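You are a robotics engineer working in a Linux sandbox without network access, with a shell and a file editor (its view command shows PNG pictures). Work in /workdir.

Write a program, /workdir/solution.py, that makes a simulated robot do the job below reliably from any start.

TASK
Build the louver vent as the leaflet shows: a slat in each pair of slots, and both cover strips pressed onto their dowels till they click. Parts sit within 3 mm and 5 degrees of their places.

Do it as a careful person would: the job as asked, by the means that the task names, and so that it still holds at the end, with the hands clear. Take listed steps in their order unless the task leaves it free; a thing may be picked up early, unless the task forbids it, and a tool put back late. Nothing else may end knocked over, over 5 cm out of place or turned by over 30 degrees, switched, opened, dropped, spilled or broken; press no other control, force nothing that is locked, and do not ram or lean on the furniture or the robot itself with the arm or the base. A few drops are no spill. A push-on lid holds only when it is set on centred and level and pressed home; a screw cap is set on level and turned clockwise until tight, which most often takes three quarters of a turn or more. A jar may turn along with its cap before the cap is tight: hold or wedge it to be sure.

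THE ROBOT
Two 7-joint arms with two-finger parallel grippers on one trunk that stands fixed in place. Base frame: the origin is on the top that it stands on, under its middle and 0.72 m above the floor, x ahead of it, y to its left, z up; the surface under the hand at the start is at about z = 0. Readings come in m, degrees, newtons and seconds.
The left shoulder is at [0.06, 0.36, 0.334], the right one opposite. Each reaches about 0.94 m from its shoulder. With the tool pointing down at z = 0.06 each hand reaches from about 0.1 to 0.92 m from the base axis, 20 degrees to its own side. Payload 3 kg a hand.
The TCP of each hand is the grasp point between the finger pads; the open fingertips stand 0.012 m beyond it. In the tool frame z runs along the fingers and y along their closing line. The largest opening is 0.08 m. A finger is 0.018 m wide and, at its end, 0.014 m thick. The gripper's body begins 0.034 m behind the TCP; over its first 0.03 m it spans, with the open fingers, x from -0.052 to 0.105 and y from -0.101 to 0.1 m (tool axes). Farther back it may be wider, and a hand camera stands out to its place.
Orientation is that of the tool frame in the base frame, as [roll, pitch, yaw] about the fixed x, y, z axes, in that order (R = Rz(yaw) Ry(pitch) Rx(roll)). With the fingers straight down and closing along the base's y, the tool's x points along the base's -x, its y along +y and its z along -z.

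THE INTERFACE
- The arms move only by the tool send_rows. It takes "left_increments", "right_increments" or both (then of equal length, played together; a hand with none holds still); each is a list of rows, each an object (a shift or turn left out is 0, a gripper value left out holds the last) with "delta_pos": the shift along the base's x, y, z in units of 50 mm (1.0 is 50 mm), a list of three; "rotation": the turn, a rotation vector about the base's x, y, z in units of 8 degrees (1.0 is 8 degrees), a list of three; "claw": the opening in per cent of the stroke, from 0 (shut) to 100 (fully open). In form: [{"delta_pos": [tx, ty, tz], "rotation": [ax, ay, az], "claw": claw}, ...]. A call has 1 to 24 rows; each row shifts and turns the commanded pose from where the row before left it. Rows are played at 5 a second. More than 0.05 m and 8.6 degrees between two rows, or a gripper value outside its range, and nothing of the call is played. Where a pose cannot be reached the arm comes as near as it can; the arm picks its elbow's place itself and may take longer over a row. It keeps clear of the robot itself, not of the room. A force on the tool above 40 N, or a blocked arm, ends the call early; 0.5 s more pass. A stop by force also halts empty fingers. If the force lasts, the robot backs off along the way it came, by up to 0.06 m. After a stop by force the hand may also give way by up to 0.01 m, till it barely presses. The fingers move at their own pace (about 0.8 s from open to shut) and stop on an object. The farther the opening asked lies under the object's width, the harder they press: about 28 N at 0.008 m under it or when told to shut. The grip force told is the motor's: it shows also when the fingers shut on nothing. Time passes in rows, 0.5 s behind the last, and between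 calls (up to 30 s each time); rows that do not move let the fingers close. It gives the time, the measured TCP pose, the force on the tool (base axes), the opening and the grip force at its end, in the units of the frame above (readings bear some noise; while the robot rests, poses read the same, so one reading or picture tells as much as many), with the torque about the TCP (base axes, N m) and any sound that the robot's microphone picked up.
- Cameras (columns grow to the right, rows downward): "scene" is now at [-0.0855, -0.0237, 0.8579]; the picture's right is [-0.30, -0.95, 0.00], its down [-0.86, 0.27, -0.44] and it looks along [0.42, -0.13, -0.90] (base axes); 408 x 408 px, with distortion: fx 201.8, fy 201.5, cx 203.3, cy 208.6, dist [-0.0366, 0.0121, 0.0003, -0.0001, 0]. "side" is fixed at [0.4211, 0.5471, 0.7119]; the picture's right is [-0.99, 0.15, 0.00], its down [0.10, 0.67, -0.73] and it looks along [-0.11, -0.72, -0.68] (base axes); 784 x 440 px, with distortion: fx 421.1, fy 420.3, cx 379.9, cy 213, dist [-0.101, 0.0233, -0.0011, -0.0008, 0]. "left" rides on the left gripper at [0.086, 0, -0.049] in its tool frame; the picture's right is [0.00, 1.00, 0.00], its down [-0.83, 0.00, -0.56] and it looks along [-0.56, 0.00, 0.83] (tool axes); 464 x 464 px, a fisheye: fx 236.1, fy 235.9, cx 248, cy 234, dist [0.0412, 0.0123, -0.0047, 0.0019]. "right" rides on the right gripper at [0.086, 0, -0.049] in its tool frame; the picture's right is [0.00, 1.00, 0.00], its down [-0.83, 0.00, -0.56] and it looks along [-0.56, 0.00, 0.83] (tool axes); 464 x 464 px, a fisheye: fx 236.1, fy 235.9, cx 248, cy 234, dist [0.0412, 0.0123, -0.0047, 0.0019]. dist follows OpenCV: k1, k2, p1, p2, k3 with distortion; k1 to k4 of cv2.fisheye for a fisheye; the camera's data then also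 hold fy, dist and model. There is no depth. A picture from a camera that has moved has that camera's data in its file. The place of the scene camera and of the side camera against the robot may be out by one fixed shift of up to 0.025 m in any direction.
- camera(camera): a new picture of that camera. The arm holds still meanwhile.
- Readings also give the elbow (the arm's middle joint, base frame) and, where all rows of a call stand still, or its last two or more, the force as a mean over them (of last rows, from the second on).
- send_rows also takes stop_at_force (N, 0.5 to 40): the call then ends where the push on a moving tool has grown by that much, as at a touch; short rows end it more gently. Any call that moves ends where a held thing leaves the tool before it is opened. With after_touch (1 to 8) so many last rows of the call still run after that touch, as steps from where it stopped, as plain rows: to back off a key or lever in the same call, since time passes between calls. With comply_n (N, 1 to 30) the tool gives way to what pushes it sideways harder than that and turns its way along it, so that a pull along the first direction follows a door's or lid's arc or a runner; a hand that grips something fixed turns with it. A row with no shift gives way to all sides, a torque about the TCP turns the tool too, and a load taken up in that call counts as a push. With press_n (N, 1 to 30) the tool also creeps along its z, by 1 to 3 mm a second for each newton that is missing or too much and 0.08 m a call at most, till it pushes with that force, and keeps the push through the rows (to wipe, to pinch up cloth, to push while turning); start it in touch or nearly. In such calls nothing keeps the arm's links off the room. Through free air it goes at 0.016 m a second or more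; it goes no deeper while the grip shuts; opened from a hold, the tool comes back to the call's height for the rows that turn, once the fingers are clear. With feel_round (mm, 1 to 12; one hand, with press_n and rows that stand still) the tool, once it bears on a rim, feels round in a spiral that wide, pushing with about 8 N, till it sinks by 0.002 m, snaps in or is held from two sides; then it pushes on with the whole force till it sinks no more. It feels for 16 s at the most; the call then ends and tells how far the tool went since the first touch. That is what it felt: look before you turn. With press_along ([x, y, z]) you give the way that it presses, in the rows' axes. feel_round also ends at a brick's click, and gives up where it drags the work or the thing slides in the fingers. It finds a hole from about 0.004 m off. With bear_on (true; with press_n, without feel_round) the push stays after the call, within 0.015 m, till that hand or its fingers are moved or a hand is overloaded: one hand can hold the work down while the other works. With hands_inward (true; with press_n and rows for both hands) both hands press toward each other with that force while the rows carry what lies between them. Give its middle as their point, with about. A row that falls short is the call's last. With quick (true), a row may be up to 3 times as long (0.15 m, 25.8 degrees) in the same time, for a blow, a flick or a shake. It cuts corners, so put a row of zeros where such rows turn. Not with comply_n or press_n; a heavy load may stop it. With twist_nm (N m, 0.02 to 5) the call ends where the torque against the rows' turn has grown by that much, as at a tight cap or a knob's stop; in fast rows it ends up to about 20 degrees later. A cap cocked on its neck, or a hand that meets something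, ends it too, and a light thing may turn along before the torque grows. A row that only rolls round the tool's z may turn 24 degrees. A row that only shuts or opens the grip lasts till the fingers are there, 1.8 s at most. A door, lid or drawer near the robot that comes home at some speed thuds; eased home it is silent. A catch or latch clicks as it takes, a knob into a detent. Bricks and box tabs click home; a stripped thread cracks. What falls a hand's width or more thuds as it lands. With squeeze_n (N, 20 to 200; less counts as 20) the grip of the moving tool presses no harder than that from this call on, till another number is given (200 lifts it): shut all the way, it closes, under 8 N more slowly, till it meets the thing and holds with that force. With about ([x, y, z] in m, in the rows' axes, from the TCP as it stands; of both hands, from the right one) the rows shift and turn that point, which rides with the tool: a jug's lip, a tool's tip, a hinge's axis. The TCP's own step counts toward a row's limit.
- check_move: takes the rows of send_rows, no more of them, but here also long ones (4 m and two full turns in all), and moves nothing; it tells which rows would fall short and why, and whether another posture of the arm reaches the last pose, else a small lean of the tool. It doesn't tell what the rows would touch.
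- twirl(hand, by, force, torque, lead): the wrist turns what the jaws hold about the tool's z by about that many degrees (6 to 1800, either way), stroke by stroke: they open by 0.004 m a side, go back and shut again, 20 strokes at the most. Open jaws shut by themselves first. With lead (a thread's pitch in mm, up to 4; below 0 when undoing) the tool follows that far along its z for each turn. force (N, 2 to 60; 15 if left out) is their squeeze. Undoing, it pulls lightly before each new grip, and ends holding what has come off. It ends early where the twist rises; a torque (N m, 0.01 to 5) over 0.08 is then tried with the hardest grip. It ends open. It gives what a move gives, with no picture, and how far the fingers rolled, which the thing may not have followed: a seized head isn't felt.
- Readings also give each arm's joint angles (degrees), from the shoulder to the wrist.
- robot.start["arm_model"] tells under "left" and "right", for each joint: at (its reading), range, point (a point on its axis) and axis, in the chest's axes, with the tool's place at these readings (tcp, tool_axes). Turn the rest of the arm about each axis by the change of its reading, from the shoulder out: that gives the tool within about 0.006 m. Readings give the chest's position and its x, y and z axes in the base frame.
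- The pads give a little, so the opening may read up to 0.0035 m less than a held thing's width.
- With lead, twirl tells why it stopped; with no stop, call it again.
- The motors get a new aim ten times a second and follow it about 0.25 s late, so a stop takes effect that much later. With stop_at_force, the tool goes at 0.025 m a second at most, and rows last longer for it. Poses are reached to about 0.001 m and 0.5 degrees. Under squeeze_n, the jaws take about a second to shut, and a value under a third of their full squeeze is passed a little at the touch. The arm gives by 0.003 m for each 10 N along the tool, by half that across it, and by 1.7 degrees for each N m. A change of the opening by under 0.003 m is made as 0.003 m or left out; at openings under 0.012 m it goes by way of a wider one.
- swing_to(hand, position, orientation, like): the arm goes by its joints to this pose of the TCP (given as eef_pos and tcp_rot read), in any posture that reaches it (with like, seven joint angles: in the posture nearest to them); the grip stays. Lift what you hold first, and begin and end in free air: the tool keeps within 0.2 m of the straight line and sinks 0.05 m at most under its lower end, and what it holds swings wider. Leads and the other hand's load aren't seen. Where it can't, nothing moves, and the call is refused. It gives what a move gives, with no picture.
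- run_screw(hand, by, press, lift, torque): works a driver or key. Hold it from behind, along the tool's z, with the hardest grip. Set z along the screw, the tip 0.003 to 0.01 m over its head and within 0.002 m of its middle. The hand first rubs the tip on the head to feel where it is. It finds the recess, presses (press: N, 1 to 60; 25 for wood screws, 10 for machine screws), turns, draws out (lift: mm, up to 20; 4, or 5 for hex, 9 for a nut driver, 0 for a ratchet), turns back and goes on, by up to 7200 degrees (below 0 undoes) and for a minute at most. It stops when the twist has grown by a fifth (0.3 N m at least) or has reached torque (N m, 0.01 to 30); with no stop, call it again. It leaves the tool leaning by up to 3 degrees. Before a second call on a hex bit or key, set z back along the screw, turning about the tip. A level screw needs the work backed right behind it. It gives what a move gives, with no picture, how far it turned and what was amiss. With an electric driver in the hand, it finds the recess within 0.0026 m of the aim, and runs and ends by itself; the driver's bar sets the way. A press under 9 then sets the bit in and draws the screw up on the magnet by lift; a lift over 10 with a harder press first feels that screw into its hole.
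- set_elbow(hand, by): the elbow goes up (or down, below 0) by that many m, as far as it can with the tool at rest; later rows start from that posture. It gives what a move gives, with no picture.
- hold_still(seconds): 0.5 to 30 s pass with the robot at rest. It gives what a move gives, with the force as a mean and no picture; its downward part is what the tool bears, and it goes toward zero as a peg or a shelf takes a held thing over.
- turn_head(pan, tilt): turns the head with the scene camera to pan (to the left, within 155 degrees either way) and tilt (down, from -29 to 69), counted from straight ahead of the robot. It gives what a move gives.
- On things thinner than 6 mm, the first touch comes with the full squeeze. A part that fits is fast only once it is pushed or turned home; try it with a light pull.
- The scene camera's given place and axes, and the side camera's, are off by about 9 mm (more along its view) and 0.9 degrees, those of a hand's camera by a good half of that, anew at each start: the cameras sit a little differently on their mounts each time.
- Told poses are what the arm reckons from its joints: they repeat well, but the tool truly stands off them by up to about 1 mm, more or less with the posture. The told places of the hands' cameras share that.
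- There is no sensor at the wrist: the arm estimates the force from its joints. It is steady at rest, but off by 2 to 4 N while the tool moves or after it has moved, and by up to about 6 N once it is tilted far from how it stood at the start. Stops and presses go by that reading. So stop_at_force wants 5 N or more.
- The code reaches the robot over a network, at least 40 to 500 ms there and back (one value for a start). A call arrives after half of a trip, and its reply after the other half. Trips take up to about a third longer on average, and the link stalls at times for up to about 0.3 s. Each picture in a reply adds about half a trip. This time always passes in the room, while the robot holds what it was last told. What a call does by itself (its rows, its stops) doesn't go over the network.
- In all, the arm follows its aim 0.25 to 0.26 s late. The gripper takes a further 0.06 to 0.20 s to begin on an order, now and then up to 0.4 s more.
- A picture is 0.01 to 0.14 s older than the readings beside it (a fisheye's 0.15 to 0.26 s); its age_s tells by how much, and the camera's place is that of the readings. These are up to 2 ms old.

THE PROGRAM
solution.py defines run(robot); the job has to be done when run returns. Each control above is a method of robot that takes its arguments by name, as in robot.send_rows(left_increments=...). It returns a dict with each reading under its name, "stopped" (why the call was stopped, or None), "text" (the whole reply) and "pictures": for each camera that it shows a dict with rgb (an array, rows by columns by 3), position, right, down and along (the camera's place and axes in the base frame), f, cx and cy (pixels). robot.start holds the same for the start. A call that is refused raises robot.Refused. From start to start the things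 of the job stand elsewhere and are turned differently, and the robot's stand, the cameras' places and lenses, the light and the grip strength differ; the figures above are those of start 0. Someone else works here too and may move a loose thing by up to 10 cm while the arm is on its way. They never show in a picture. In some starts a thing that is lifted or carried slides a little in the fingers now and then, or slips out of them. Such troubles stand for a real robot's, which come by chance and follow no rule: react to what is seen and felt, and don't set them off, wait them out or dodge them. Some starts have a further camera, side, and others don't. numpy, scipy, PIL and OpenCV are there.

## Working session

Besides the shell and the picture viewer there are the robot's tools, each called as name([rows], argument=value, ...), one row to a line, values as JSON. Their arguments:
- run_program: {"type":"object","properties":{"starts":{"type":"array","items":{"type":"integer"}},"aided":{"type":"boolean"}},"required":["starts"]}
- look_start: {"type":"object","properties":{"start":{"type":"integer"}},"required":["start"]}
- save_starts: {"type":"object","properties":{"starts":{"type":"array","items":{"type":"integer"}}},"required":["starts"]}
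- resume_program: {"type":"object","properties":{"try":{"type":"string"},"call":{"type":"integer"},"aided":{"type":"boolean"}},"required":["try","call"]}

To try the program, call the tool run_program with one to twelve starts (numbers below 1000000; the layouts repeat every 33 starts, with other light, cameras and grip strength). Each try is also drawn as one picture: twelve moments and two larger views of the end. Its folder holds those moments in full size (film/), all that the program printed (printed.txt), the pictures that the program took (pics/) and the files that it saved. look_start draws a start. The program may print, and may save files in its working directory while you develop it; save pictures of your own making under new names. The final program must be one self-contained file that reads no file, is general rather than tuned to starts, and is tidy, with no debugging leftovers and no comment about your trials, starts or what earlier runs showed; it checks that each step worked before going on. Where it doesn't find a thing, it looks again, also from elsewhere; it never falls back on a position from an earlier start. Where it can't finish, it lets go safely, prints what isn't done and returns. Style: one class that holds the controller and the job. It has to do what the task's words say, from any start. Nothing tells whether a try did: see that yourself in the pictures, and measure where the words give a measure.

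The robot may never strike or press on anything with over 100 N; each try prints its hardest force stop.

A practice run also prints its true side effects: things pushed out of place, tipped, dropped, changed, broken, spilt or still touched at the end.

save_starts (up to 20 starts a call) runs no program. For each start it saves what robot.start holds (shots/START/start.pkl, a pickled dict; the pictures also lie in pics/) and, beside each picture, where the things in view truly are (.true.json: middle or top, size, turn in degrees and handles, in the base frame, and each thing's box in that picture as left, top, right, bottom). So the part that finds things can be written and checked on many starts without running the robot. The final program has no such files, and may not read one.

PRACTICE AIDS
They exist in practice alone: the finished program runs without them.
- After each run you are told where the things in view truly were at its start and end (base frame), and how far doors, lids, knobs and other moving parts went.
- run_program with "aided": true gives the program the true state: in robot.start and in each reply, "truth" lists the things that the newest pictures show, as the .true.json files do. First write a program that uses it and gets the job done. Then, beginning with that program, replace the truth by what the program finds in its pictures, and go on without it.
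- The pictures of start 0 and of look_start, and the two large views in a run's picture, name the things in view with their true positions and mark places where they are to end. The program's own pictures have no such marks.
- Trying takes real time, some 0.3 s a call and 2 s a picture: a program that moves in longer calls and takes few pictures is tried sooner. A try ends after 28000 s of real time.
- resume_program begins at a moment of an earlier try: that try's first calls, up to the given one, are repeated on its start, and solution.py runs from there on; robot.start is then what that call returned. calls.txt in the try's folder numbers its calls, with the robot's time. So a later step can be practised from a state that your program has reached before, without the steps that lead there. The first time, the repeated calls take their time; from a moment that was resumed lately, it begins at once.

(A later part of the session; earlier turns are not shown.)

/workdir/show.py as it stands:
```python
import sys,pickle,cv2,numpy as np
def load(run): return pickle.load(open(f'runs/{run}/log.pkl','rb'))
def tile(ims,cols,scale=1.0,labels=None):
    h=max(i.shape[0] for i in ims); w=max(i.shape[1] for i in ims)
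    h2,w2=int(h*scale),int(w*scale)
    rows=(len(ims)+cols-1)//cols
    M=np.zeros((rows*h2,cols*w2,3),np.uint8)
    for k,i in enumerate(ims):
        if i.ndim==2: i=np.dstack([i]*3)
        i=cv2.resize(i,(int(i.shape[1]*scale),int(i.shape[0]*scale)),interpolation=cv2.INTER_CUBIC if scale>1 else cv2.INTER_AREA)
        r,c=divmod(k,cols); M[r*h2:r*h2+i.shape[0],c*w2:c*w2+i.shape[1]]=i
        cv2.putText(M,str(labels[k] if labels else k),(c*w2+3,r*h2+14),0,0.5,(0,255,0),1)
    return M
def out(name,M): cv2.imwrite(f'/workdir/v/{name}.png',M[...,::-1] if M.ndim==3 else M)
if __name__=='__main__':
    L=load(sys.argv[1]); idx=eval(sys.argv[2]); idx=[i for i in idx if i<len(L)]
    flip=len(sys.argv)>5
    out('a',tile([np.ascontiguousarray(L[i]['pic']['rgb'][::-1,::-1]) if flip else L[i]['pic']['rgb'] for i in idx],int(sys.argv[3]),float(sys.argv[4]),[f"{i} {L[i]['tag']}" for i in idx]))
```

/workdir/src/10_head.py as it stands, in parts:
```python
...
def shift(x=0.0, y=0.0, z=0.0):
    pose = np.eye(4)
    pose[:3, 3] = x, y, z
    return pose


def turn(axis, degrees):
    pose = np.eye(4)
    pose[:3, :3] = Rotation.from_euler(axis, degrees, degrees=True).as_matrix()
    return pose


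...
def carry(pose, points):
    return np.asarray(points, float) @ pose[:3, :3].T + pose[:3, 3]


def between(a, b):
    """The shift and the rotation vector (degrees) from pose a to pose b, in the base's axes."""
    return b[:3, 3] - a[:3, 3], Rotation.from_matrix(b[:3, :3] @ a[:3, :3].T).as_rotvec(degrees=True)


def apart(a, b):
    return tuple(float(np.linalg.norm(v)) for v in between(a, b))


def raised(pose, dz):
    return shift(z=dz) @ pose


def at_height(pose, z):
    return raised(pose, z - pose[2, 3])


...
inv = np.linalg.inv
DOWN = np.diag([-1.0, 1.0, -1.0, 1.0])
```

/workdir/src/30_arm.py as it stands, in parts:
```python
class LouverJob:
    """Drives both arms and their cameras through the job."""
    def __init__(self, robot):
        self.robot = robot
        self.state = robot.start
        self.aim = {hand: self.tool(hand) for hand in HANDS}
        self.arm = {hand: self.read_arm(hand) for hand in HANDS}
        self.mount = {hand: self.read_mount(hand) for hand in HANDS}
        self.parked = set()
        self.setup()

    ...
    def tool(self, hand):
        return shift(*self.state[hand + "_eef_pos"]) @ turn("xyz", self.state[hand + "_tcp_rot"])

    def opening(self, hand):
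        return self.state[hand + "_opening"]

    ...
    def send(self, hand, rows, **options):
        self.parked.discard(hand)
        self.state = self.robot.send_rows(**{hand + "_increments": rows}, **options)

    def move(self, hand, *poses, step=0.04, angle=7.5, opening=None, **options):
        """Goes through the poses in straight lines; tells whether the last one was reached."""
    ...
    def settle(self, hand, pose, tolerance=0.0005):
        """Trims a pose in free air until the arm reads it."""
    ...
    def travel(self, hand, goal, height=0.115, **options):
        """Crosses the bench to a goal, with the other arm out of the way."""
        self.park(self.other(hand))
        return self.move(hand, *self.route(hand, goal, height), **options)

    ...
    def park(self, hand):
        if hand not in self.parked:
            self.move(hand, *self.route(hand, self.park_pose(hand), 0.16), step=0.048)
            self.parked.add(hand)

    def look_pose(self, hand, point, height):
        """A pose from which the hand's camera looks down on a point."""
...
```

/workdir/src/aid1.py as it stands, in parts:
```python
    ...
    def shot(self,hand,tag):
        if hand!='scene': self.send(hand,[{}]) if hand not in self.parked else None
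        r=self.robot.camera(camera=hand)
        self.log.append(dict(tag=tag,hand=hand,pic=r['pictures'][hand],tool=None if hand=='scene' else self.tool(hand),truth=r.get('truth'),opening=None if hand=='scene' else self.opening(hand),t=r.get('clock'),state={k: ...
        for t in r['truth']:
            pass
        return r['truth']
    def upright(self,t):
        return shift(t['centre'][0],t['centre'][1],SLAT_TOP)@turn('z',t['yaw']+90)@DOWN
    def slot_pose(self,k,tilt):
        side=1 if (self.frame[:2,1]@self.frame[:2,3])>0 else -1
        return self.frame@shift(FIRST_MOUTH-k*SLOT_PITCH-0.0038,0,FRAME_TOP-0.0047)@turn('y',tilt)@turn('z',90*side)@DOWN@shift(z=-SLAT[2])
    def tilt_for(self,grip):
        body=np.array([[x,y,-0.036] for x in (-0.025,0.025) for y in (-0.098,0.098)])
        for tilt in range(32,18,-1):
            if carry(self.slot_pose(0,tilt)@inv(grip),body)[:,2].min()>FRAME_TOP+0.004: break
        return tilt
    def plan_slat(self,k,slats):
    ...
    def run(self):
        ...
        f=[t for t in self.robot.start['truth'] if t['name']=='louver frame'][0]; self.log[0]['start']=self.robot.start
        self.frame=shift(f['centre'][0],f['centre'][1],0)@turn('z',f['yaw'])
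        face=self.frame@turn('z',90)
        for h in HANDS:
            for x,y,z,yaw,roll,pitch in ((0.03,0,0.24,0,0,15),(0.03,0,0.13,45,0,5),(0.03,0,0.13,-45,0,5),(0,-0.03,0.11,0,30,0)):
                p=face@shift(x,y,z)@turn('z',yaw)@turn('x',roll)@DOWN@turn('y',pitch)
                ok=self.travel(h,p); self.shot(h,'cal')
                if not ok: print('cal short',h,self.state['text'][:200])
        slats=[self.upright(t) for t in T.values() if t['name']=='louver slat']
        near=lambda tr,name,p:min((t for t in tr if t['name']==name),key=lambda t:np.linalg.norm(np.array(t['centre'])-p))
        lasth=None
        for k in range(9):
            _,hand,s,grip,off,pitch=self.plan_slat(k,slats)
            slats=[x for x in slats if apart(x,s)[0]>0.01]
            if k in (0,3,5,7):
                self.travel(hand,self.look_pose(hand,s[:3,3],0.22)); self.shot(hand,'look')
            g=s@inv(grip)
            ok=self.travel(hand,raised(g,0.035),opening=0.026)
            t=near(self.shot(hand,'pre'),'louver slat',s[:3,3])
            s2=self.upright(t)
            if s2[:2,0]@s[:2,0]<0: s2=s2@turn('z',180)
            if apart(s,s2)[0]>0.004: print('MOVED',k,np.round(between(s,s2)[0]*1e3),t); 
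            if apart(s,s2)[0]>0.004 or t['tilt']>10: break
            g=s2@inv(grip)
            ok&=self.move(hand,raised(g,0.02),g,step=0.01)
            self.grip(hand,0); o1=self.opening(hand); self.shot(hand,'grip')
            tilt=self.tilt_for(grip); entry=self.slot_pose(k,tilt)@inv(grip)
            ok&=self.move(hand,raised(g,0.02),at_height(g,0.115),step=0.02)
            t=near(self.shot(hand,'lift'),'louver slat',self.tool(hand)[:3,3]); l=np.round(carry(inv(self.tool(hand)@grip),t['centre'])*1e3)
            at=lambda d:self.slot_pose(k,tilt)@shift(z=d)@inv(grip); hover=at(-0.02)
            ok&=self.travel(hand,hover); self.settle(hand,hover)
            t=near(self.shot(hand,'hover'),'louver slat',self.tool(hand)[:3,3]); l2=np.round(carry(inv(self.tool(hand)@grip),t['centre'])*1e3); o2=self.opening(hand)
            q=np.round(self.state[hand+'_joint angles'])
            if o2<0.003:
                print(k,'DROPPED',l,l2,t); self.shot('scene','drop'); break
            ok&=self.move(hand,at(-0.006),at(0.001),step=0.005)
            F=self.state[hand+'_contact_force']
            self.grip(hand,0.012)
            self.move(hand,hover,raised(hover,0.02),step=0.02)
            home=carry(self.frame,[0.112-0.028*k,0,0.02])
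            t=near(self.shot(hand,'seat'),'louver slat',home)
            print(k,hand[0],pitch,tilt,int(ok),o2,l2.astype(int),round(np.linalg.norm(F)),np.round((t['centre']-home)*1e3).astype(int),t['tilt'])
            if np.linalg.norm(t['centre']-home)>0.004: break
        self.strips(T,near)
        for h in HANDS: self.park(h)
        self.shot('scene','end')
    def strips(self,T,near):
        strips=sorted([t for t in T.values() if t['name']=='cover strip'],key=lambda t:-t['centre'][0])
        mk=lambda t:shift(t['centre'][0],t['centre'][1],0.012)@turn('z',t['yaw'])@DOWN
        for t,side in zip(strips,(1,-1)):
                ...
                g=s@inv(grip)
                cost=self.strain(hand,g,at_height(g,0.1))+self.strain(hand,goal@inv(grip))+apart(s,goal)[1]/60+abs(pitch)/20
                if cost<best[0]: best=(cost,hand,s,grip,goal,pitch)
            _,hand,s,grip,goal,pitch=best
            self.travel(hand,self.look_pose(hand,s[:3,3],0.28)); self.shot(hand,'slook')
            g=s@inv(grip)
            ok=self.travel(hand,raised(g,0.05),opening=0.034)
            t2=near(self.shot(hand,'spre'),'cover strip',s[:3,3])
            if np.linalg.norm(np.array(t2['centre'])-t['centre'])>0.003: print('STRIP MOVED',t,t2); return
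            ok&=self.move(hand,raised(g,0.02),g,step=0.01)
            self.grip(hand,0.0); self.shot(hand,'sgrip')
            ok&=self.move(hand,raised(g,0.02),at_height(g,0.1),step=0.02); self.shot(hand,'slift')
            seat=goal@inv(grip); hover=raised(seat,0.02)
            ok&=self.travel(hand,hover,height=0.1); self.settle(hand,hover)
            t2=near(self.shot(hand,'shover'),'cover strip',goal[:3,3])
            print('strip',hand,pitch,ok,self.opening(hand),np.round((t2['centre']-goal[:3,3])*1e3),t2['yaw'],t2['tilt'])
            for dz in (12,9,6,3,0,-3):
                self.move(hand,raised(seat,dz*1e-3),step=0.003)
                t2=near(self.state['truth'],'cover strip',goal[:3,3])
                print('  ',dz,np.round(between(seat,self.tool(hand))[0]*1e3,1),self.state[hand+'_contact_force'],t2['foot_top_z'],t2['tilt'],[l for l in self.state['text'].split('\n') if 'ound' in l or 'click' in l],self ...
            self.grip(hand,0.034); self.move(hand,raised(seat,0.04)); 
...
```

View /workdir/v/a.png

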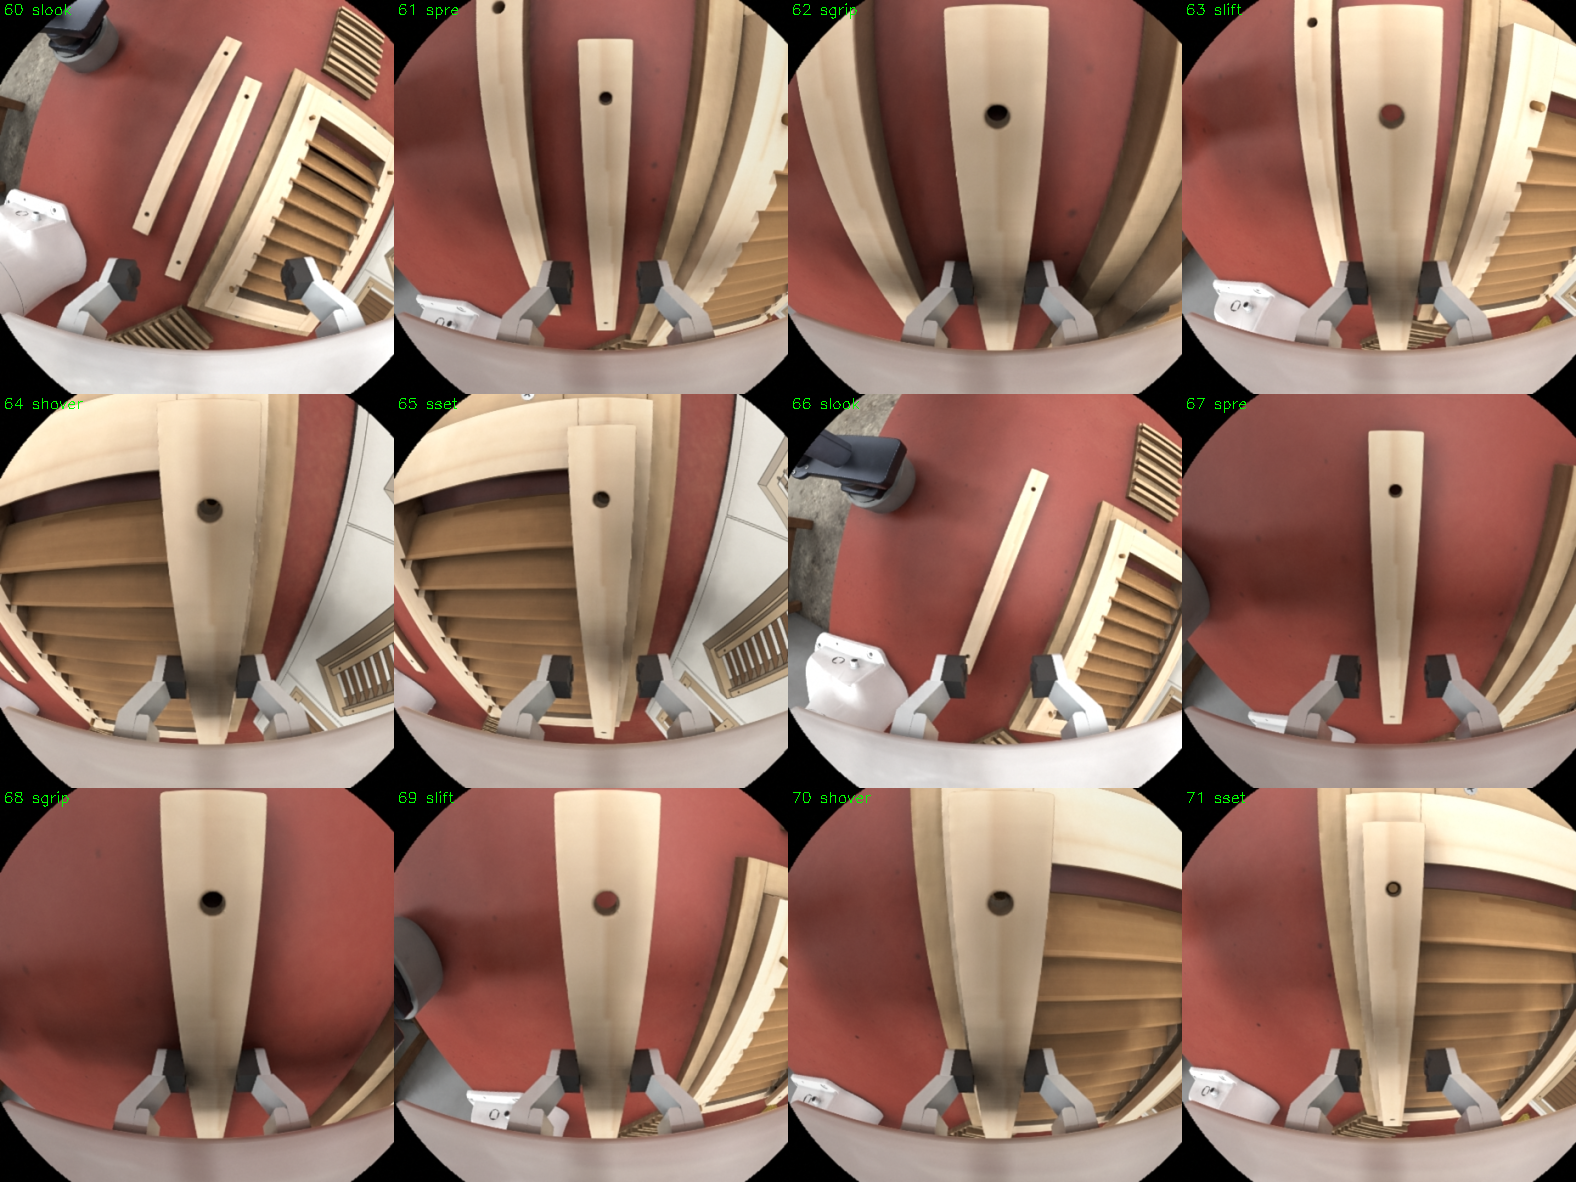

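```bash
cd /workdir; tail -62 runs/010_start0/calls.txt | tr '\n' ';'; python3 - <<'E'
from show import *
L=load('010_start0')
for i in range(60,72): print(i,L[i]['tag'],L[i]['t'],L[i]['state']['clock'],np.round(L[i]['tool'][:3,3],4),L[i]['state']['left_tcp_rot'],L[i]['state']['left_joint angles'])
E
```

```text
218 262.0 s send_rows;219 262.1 s camera;220 265.5 s send_rows;221 269.5 s send_rows;222 270.4 s send_rows;223 270.5 s camera;224 272.8 s send_rows;225 273.7 s send_rows;226 273.8 s camera;227 275.7 s send_rows;228 276.8 s send_rows;229 277.6 s send_rows;230 277.8 s camera;231 279.7 s send_rows;232 280.5 s send_rows;233 280.6 s camera;234 283.9 s send_rows;235 285.9 s send_rows;236 287.2 s send_rows;237 288.0 s send_rows;238 288.1 s camera;239 289.5 s send_rows;240 290.3 s send_rows;241 291.3 s send_rows;242 292.2 s send_rows;243 293.6 s send_rows;244 294.6 s send_rows;245 295.6 s send_rows;246 296.4 s send_rows;247 297.3 s send_rows;248 297.4 s camera;249 300.2 s send_rows;250 301.1 s send_rows;251 301.2 s camera;252 303.5 s send_rows;253 304.4 s send_rows;254 304.5 s camera;255 306.4 s send_rows;256 307.5 s send_rows;257 308.3 s send_rows;258 308.4 s camera;259 310.2 s send_rows;260 311.0 s send_rows;261 311.1 s camera;262 313.0 s send_rows;263 314.2 s send_rows;264 315.5 s send_rows;265 316.7 s send_rows;266 317.6 s send_rows;267 317.7 s camera;268 319.0 s send_rows;269 320.1 s send_rows;270 321.1 s send_rows;271 321.9 s send_rows;272 323.0 s send_rows;273 324.0 s send_rows;274 325.6 s send_rows;275 326.6 s send_rows;276 327.5 s send_rows;277 327.6 s camera;278 331.8 s send_rows;279 331.9 s camera;60 slook None 270.4 [ 0.2892 -0.1694  0.1993] [-180.0, -25.0, 113.6] [66.1, 28.1, 0.6, 96.5, -0.2, 80.4, 0.3]
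61 spre None 273.7 [ 0.274  -0.0828  0.0637] [179.8, -0.2, 90.9] [60.7, 20.9, 3.1, 138.1, -3.7, 21.1, -22.2]
62 sgrip None 277.6 [ 0.2741 -0.0826  0.0139] [179.8, -0.3, 90.9] [62.5, 29.0, 1.2, 136.0, -3.3, 15.3, -22.4]
63 slift None 280.5 [ 0.2734 -0.0828  0.0998] [179.9, -0.3, 90.9] [61.0, 15.3, 3.1, 138.9, -2.4, 26.0, -23.0]
64 shover None 288.0 [ 0.5276 -0.0778  0.0694] [179.9, -0.1, 89.8] [43.5, 37.3, -0.4, 106.1, 0.2, 36.6, -47.2]
65 sset None 297.3 [ 0.5276 -0.0783  0.0886] [-179.9, -0.1, 90.0] [42.9, 35.2, 0.2, 106.2, -0.3, 38.7, -46.6]
66 slook None 301.1 [ 0.2267 -0.1193  0.199 ] [-179.6, -24.9, 109.0] [66.9, 16.9, 4.0, 114.0, -0.8, 74.0, 0.5]
67 spre None 304.4 [ 0.2165 -0.0319  0.0631] [-179.8, 0.0, 88.0] [62.9, 14.1, 4.5, 151.2, -3.7, 14.8, -21.2]
68 sgrip None 308.3 [ 0.2168 -0.0316  0.0135] [-179.8, 0.0, 88.0] [64.5, 23.7, 2.3, 148.8, -6.0, 7.7, -19.5]
69 slift None 311.0 [ 0.216  -0.0317  0.0995] [-179.8, 0.0, 88.0] [60.9, 7.3, 6.9, 152.2, -2.1, 20.7, -22.3]
70 shover None 317.6 [ 0.3621 -0.078   0.0691] [-179.8, -0.1, 89.9] [54.0, 24.4, 1.3, 130.2, -1.0, 25.6, -34.1]
71 sset None 327.5 [ 0.3622 -0.0783  0.0884] [-179.8, -0.1, 90.0] [53.4, 21.7, 1.9, 130.6, -1.2, 27.9, -33.8]
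```

```bash
cd /workdir; cat > src/exp1.py <<'E'

    def setup(self): pass
    def read_arm(self,h): return None
    def read_mount(self,h): return None
    def run(self):
        h='left'
        seat=shift(0.3622,-0.0783,0.049)@turn('z',-90)@DOWN
        def tr(): 
            t=min((t for t in self.state['truth'] if t['name']=='cover strip'),key=lambda t:t['centre'][0]); return t['foot_top_z'],t['centre'][:2]
        for dx,dy,yaw in [(0,0,0),(1,0,0),(1.5,0,0),(2,0,0),(-1,0,0),(-1.5,0,0),(-2,0,0),(0,1,0),(0,1.5,0),(0,2,0),(0,-1,0),(0,-1.5,0),(0,-2,0),(0,0,.3),(0,0,.5),(0,0,-.3),(0,0,-.5)]:
            p=shift(dx*1e-3,dy*1e-3,0)@seat@turn('z',yaw)
            self.move(h,raised(p,0.015),step=0.005); self.settle(h,raised(p,0.015),0.0003); a=self.tool(h); f0=np.array(self.state[h+'_contact_force'])
            self.move(h,raised(self.aim[h],-0.008),step=0.002)
            print((dx,dy,yaw),np.round(between(seat,a)[0]*1e3,1)[:2],round(between(seat,a)[1][2],1),'->',np.round(between(seat,self.tool(h))[0]*1e3,1),np.round(self.state[h+'_contact_force']-f0).astype(int),tr()[0])
            self.move(h,raised(self.aim[h],0.008),step=0.004)
        p=seat
        self.move(h,raised(p,0.015),step=0.005); self.settle(h,raised(p,0.015),0.0003)
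        self.move(h,raised(self.aim[h],-0.013),step=0.002)
        for n in (10,15,20,25,30):
            self.send(h,[{}]*5,press_n=n)
            print(n,np.round(between(seat,self.tool(h))[0]*1e3,1),self.state[h+'_contact_force'],tr(),self.state['stopped'],[k for k in self.state if 'eard' in k or 'ound' in k])
            print('   ',[l for l in self.state['text'].split('\n') if not l.startswith(('left','right','chest','head','clock'))][:3])
def run(robot):
    robot.start.setdefault('pictures',{})
    LouverJob(robot).run()
E
cp solution.py aid_full.py; cat src/10_head.py src/30_arm.py src/exp1.py > solution.py; sed -i 's/        self.state = robot.start$/        self.state = robot.send_rows(left_increments=[{}])/' solution.py
```

```text
(no output)
```

resume_program(try="010_start0", call=266, aided=true)

```text
start 0: the program ran to its end; ended at 434 s after 95 calls; force stops 1, the hardest at 46 N; side effects: lv frame is still touched; lv strip0 is still touched; picture: runs/011_start0/film.png
truly, at the start (base frame, m): louver slat middle [0.409, 0.246, 0.031], turned -88.0 degrees; louver slat middle [0.41, 0.206, 0.031], turned -88.0 degrees; louver slat middle [0.412, 0.166, 0.031], turned -88.0 degrees; louver slat middle [0.413, 0.126, 0.031], turned -88.0 degrees; louver slat middle [0.345, -0.39, 0.031], turned -124.0 degrees; louver slat middle [0.322, -0.423, 0.031], turned -124.0 degrees; louver slat middle [0.3, -0.456, 0.031], turned -124.0 degrees; louver slat middle [0.278, -0.489, 0.031], turned -124.0 degrees; louver slat middle [0.256, -0.523, 0.031], turned -124.0 degrees; cover strip middle [0.215, -0.083, 0.006], turned -92.0 degrees; cover strip middle [0.276, -0.134, 0.006], turned -89.0 degrees; leaflet middle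 [0.702, -0.117, 0.133], turned -93.0 degrees; slat stand middle [0.3, -0.456, 0.012], turned -34.0 degrees; louver frame middle [0.445, -0.13, 0.023], turned -90.0 degrees; slat stand middle [0.411, 0.186, 0.012], turned 2.0 degrees
truly, at the end (base frame, m): louver slat middle [0.445, -0.102, 0.02], turned -90.0 degrees; louver slat middle [0.445, -0.13, 0.02], turned -90.0 degrees; louver slat middle [0.445, -0.158, 0.02], turned -90.0 degrees; louver slat middle [0.445, -0.186, 0.02], turned -90.0 degrees; louver slat middle [0.445, -0.242, 0.02], turned -90.0 degrees; louver slat middle [0.446, -0.214, 0.02], turned -90.0 degrees; louver slat middle [0.445, -0.074, 0.02], turned -90.0 degrees; louver slat middle [0.445, -0.046, 0.02], turned -90.0 degrees; louver slat middle [0.445, -0.018, 0.02], turned -90.0 degrees; cover strip middle [0.362, -0.13, 0.042], turned -90.0 degrees; cover strip middle [0.528, -0.132, 0.053], turned -90.0 degrees; louver frame middle [0.445, -0.13, 0.023], turned -90.0 degrees; slat stand middle [0.411, 0.186, 0.012], turned 2.0 degrees; leaflet middle [0.702, -0.117, 0.133], turned -93.0 degrees; slat stand middle [0.3, -0.456, 0.012], turned -34.0 degrees
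(0, 0, 0) [0. 0.] -0.1 -> [0.1 0.  7.6] [1 2 1] [0.043, 0.055]
(1, 0, 0) [1.  0.1] -0.1 -> [ 0.4 -0.1  6.9] [0 0 1] [0.042, 0.055]
(1.5, 0, 0) [ 1.7 -0.1] -0.1 -> [ 0.9 -0.1  9.6] [-4  2  6] [0.045, 0.057]
(2, 0, 0) [ 1.8 -0.2] 0.0 -> [ 1.4 -0.2 10.7] [-1  2  8] [0.045, 0.059]
(-1, 0, 0) [-0.8  0.4] -0.0 -> [-0.4  0.1 10. ] [0 2 8] [0.045, 0.059]
(-1.5, 0, 0) [-1.7  0. ] 0.4 -> [-1.7 -0.2 10.9] [-4  4 12] [0.047, 0.059]
(-2, 0, 0) [-1.9  0.3] -0.1 -> [-1.4  0.   8.6] [2 0 1] [0.043, 0.059]
(0, 1, 0) [0. 1.] -0.3 -> [-0.2  0.5 11. ] [-1  3  9] [0.047, 0.059]
(0, 1.5, 0) [0.3 1.2] 0.2 -> [0.  0.6 7.3] [-1  0  2] [0.043, 0.055]
(0, 2, 0) [0.5 0.4] -0.1 -> [0.1 1.2 8. ] [-1  1  2] [0.043, 0.056]
(0, -1, 0) [ 0.  -1.2] 0.1 -> [ 0.3 -0.5  9.9] [-1  4  5] [0.045, 0.057]
(0, -1.5, 0) [ 0.  -1.3] 0.1 -> [ 0.1 -0.8  9.7] [-1  6  9] [0.045, 0.057]
(0, -2, 0) [ 0.2 -2.1] 0.1 -> [ 0.3 -2.2 11.3] [-2  4 11] [0.047, 0.059]
(0, 0, 0.3) [0.  0.4] -0.4 -> [0.1 0.4 6.7] [-1  1  0] [0.042, 0.056]
(0, 0, 0.5) [-0.1 -0.6] -0.4 -> [ 0.4 -0.1  9.2] [-2  2  6] [0.045, 0.057]
(0, 0, -0.3) [ 0.1 -0.1] 0.1 -> [-0.2 -0.1  7.1] [-1  0  0] [0.043, 0.055]
(0, 0, -0.5) [-0.2  0. ] 0.6 -> [ 0.5 -0.1  8.7] [0 1 0] [0.043, 0.059]
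10 [ 0.3 -0.5  1.4] [-1.6, 1.4, 8.5] ([0.037, 0.049], [0.362, -0.131]) None []
    ['stops so far: 1, the hardest at 46 N']
15 [ 0.3 -0.5  1.2] [-3.5, 3.6, 13.6] ([0.037, 0.049], [0.362, -0.131]) None []
    ['stops so far: 1, the hardest at 46 N']
20 [ 0.3 -0.5  1.1] [-5.3, 6.1, 19.9] ([0.037, 0.049], [0.362, -0.131]) None []
    ['stops so far: 1, the hardest at 46 N']
25 [ 0.2 -0.1  0.1] [-6.3, 8.7, 25.8] ([0.036, 0.048], [0.362, -0.13]) None ['heard']
    ['heard: snap', 'stops so far: 1, the hardest at 46 N']
30 [ 0.1 -0.3 -0.7] [-7.0, 9.4, 28.1] ([0.036, 0.048], [0.362, -0.13]) None []
    ['stops so far: 1, the hardest at 46 N']
```

```bash
cd /workdir; python3 - <<'E'
s=open('src/aid1.py').read()
a=s.index("        slats=[self.upright(t)"); b=s.index("        self.strips(T,near)")
s=s[:a]+'''        near=lambda tr,name,p:min((t for t in tr if t['name']==name),key=lambda t:np.linalg.norm(np.array(t['centre'])-p))
        k=0; tr=list(T.values()); res=[]
        for attempt in range(12):
            slats=[self.upright(t) for t in tr if t['name']=='louver slat' and t['tilt']<8 and 0.028<t['centre'][2]<0.034]
            if k==9 or not slats: break
            plan=self.plan_slat(k,slats)
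            if len(plan)==1: print('NOPLAN',k); break
            _,hand,s,grip,off,pitch=plan
            if k in (0,3,5,7):
                self.travel(hand,self.look_pose(hand,s[:3,3],0.22)); self.shot(hand,'look')
            g=s@inv(grip)
            ok=self.travel(hand,raised(g,0.035),opening=0.026)
            tr=self.shot(hand,'pre'); t=near(tr,'louver slat',s[:3,3])
            s2=self.upright(t)
            if s2[:2,0]@s[:2,0]<0: s2=s2@turn('z',180)
            if apart(s,s2)[0]>0.004 or t['tilt']>10: print('MOVED',k,np.round(between(s,s2)[0]*1e3),t['tilt']); continue
            g=s2@inv(grip)
            ok&=self.move(hand,raised(g,0.02),g,step=0.01)
            self.grip(hand,0); o1=self.opening(hand)
            if k%3==0: self.shot(hand,'grip')
            tilt=self.tilt_for(grip)
            ok&=self.move(hand,raised(g,0.02),at_height(g,0.115),step=0.02)
            t=near(self.shot(hand,'lift'),'louver slat',self.tool(hand)[:3,3]); l=np.round(carry(inv(self.tool(hand)@grip),t['centre'])*1e3-[0,0,19])
            at=lambda d:self.slot_pose(k,tilt)@shift(z=d)@inv(grip); hover=at(-0.02)
            ok&=self.travel(hand,hover); self.settle(hand,hover)
            tr=self.shot(hand,'hover'); t=near(tr,'louver slat',self.tool(hand)[:3,3]); l2=np.round(carry(inv(self.tool(hand)@grip),t['centre'])*1e3-[0,0,19]); o2=self.opening(hand)
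            if o2<0.003:
                print(k,'DROPPED',o1,l,l2,t['centre'],t['yaw'],t['tilt']); self.move(hand,raised(hover,0.1)); self.park(hand); self.shot(hand,'drop'); tr=self.shot('scene','drop'); continue
            if abs(l2).max()>2.5: print(k,'SLID',l,l2,t['yaw'],t['tilt'],t['foot_top_z']); grip=grip@shift(l2[0]*1e-3,0,l2[2]*1e-3)
            ok&=self.move(hand,at(-0.006),at(0.001),step=0.005)
            F=self.state[hand+'_contact_force']
            self.grip(hand,0.012)
            self.move(hand,hover,raised(hover,0.02),step=0.02)
            home=carry(self.frame,[0.112-0.028*k,0,0.02])
            tr=self.shot(hand,'seat'); t=near(tr,'louver slat',home)
            good=np.linalg.norm(t['centre']-home)<0.004
            res.append(f"{hand[0]}{pitch}{'' if ok else '!'}{'' if good else 'X'}")
            if not good: print(k,'STUCK',l2,round(np.linalg.norm(F)),np.round((t['centre']-home)*1e3).astype(int),t['tilt']); k+=1
            k+=1
            if k>8: break
        print(' '.join(res)); T=dict(enumerate(tr))
'''+s[b:]
a=s.index("            seat=goal@inv(grip)"); b=s.index("def run(robot)")
s=s[:a]+'''            seat=goal@inv(grip); hover=raised(seat,0.016)
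            ok&=self.travel(hand,hover,height=0.1); self.settle(hand,hover,0.0003)
            t2=near(self.shot(hand,'shover'),'cover strip',goal[:3,3])
            a=np.round((t2['centre']-goal[:3,3])*1e3)
            if self.opening(hand)<0.02: print('STRIP DROPPED',t2['centre'],t2['yaw'],t2['tilt']); continue
            self.move(hand,raised(self.aim[hand],-0.008),step=0.002)
            self.send(hand,[{}]*8,press_n=12); z1=between(seat,self.tool(hand))[0][2]
            heard=None
            if z1<0.004:
                self.send(hand,[{}]*8,press_n=29); heard=self.state.get('heard')
            self.grip(hand,0.034); self.aim[hand]=self.tool(hand); self.move(hand,raised(seat,0.04)); 
            t2=near(self.shot(hand,'sset'),'cover strip',goal[:3,3]); print('strip',hand[0],pitch,int(ok),a,round(z1*1e3),heard,t2['foot_top_z'])

'''+s[b:]
s=s.replace("print('STRIP MOVED',t,t2); return","print('STRIP MOVED',t['centre'],t['yaw'],t2['centre'],t2['yaw']); continue")
open('src/aid1.py','w').write(s)
E
cat src/10_head.py src/30_arm.py src/aid1.py > solution.py
```

```text
(no output)
```

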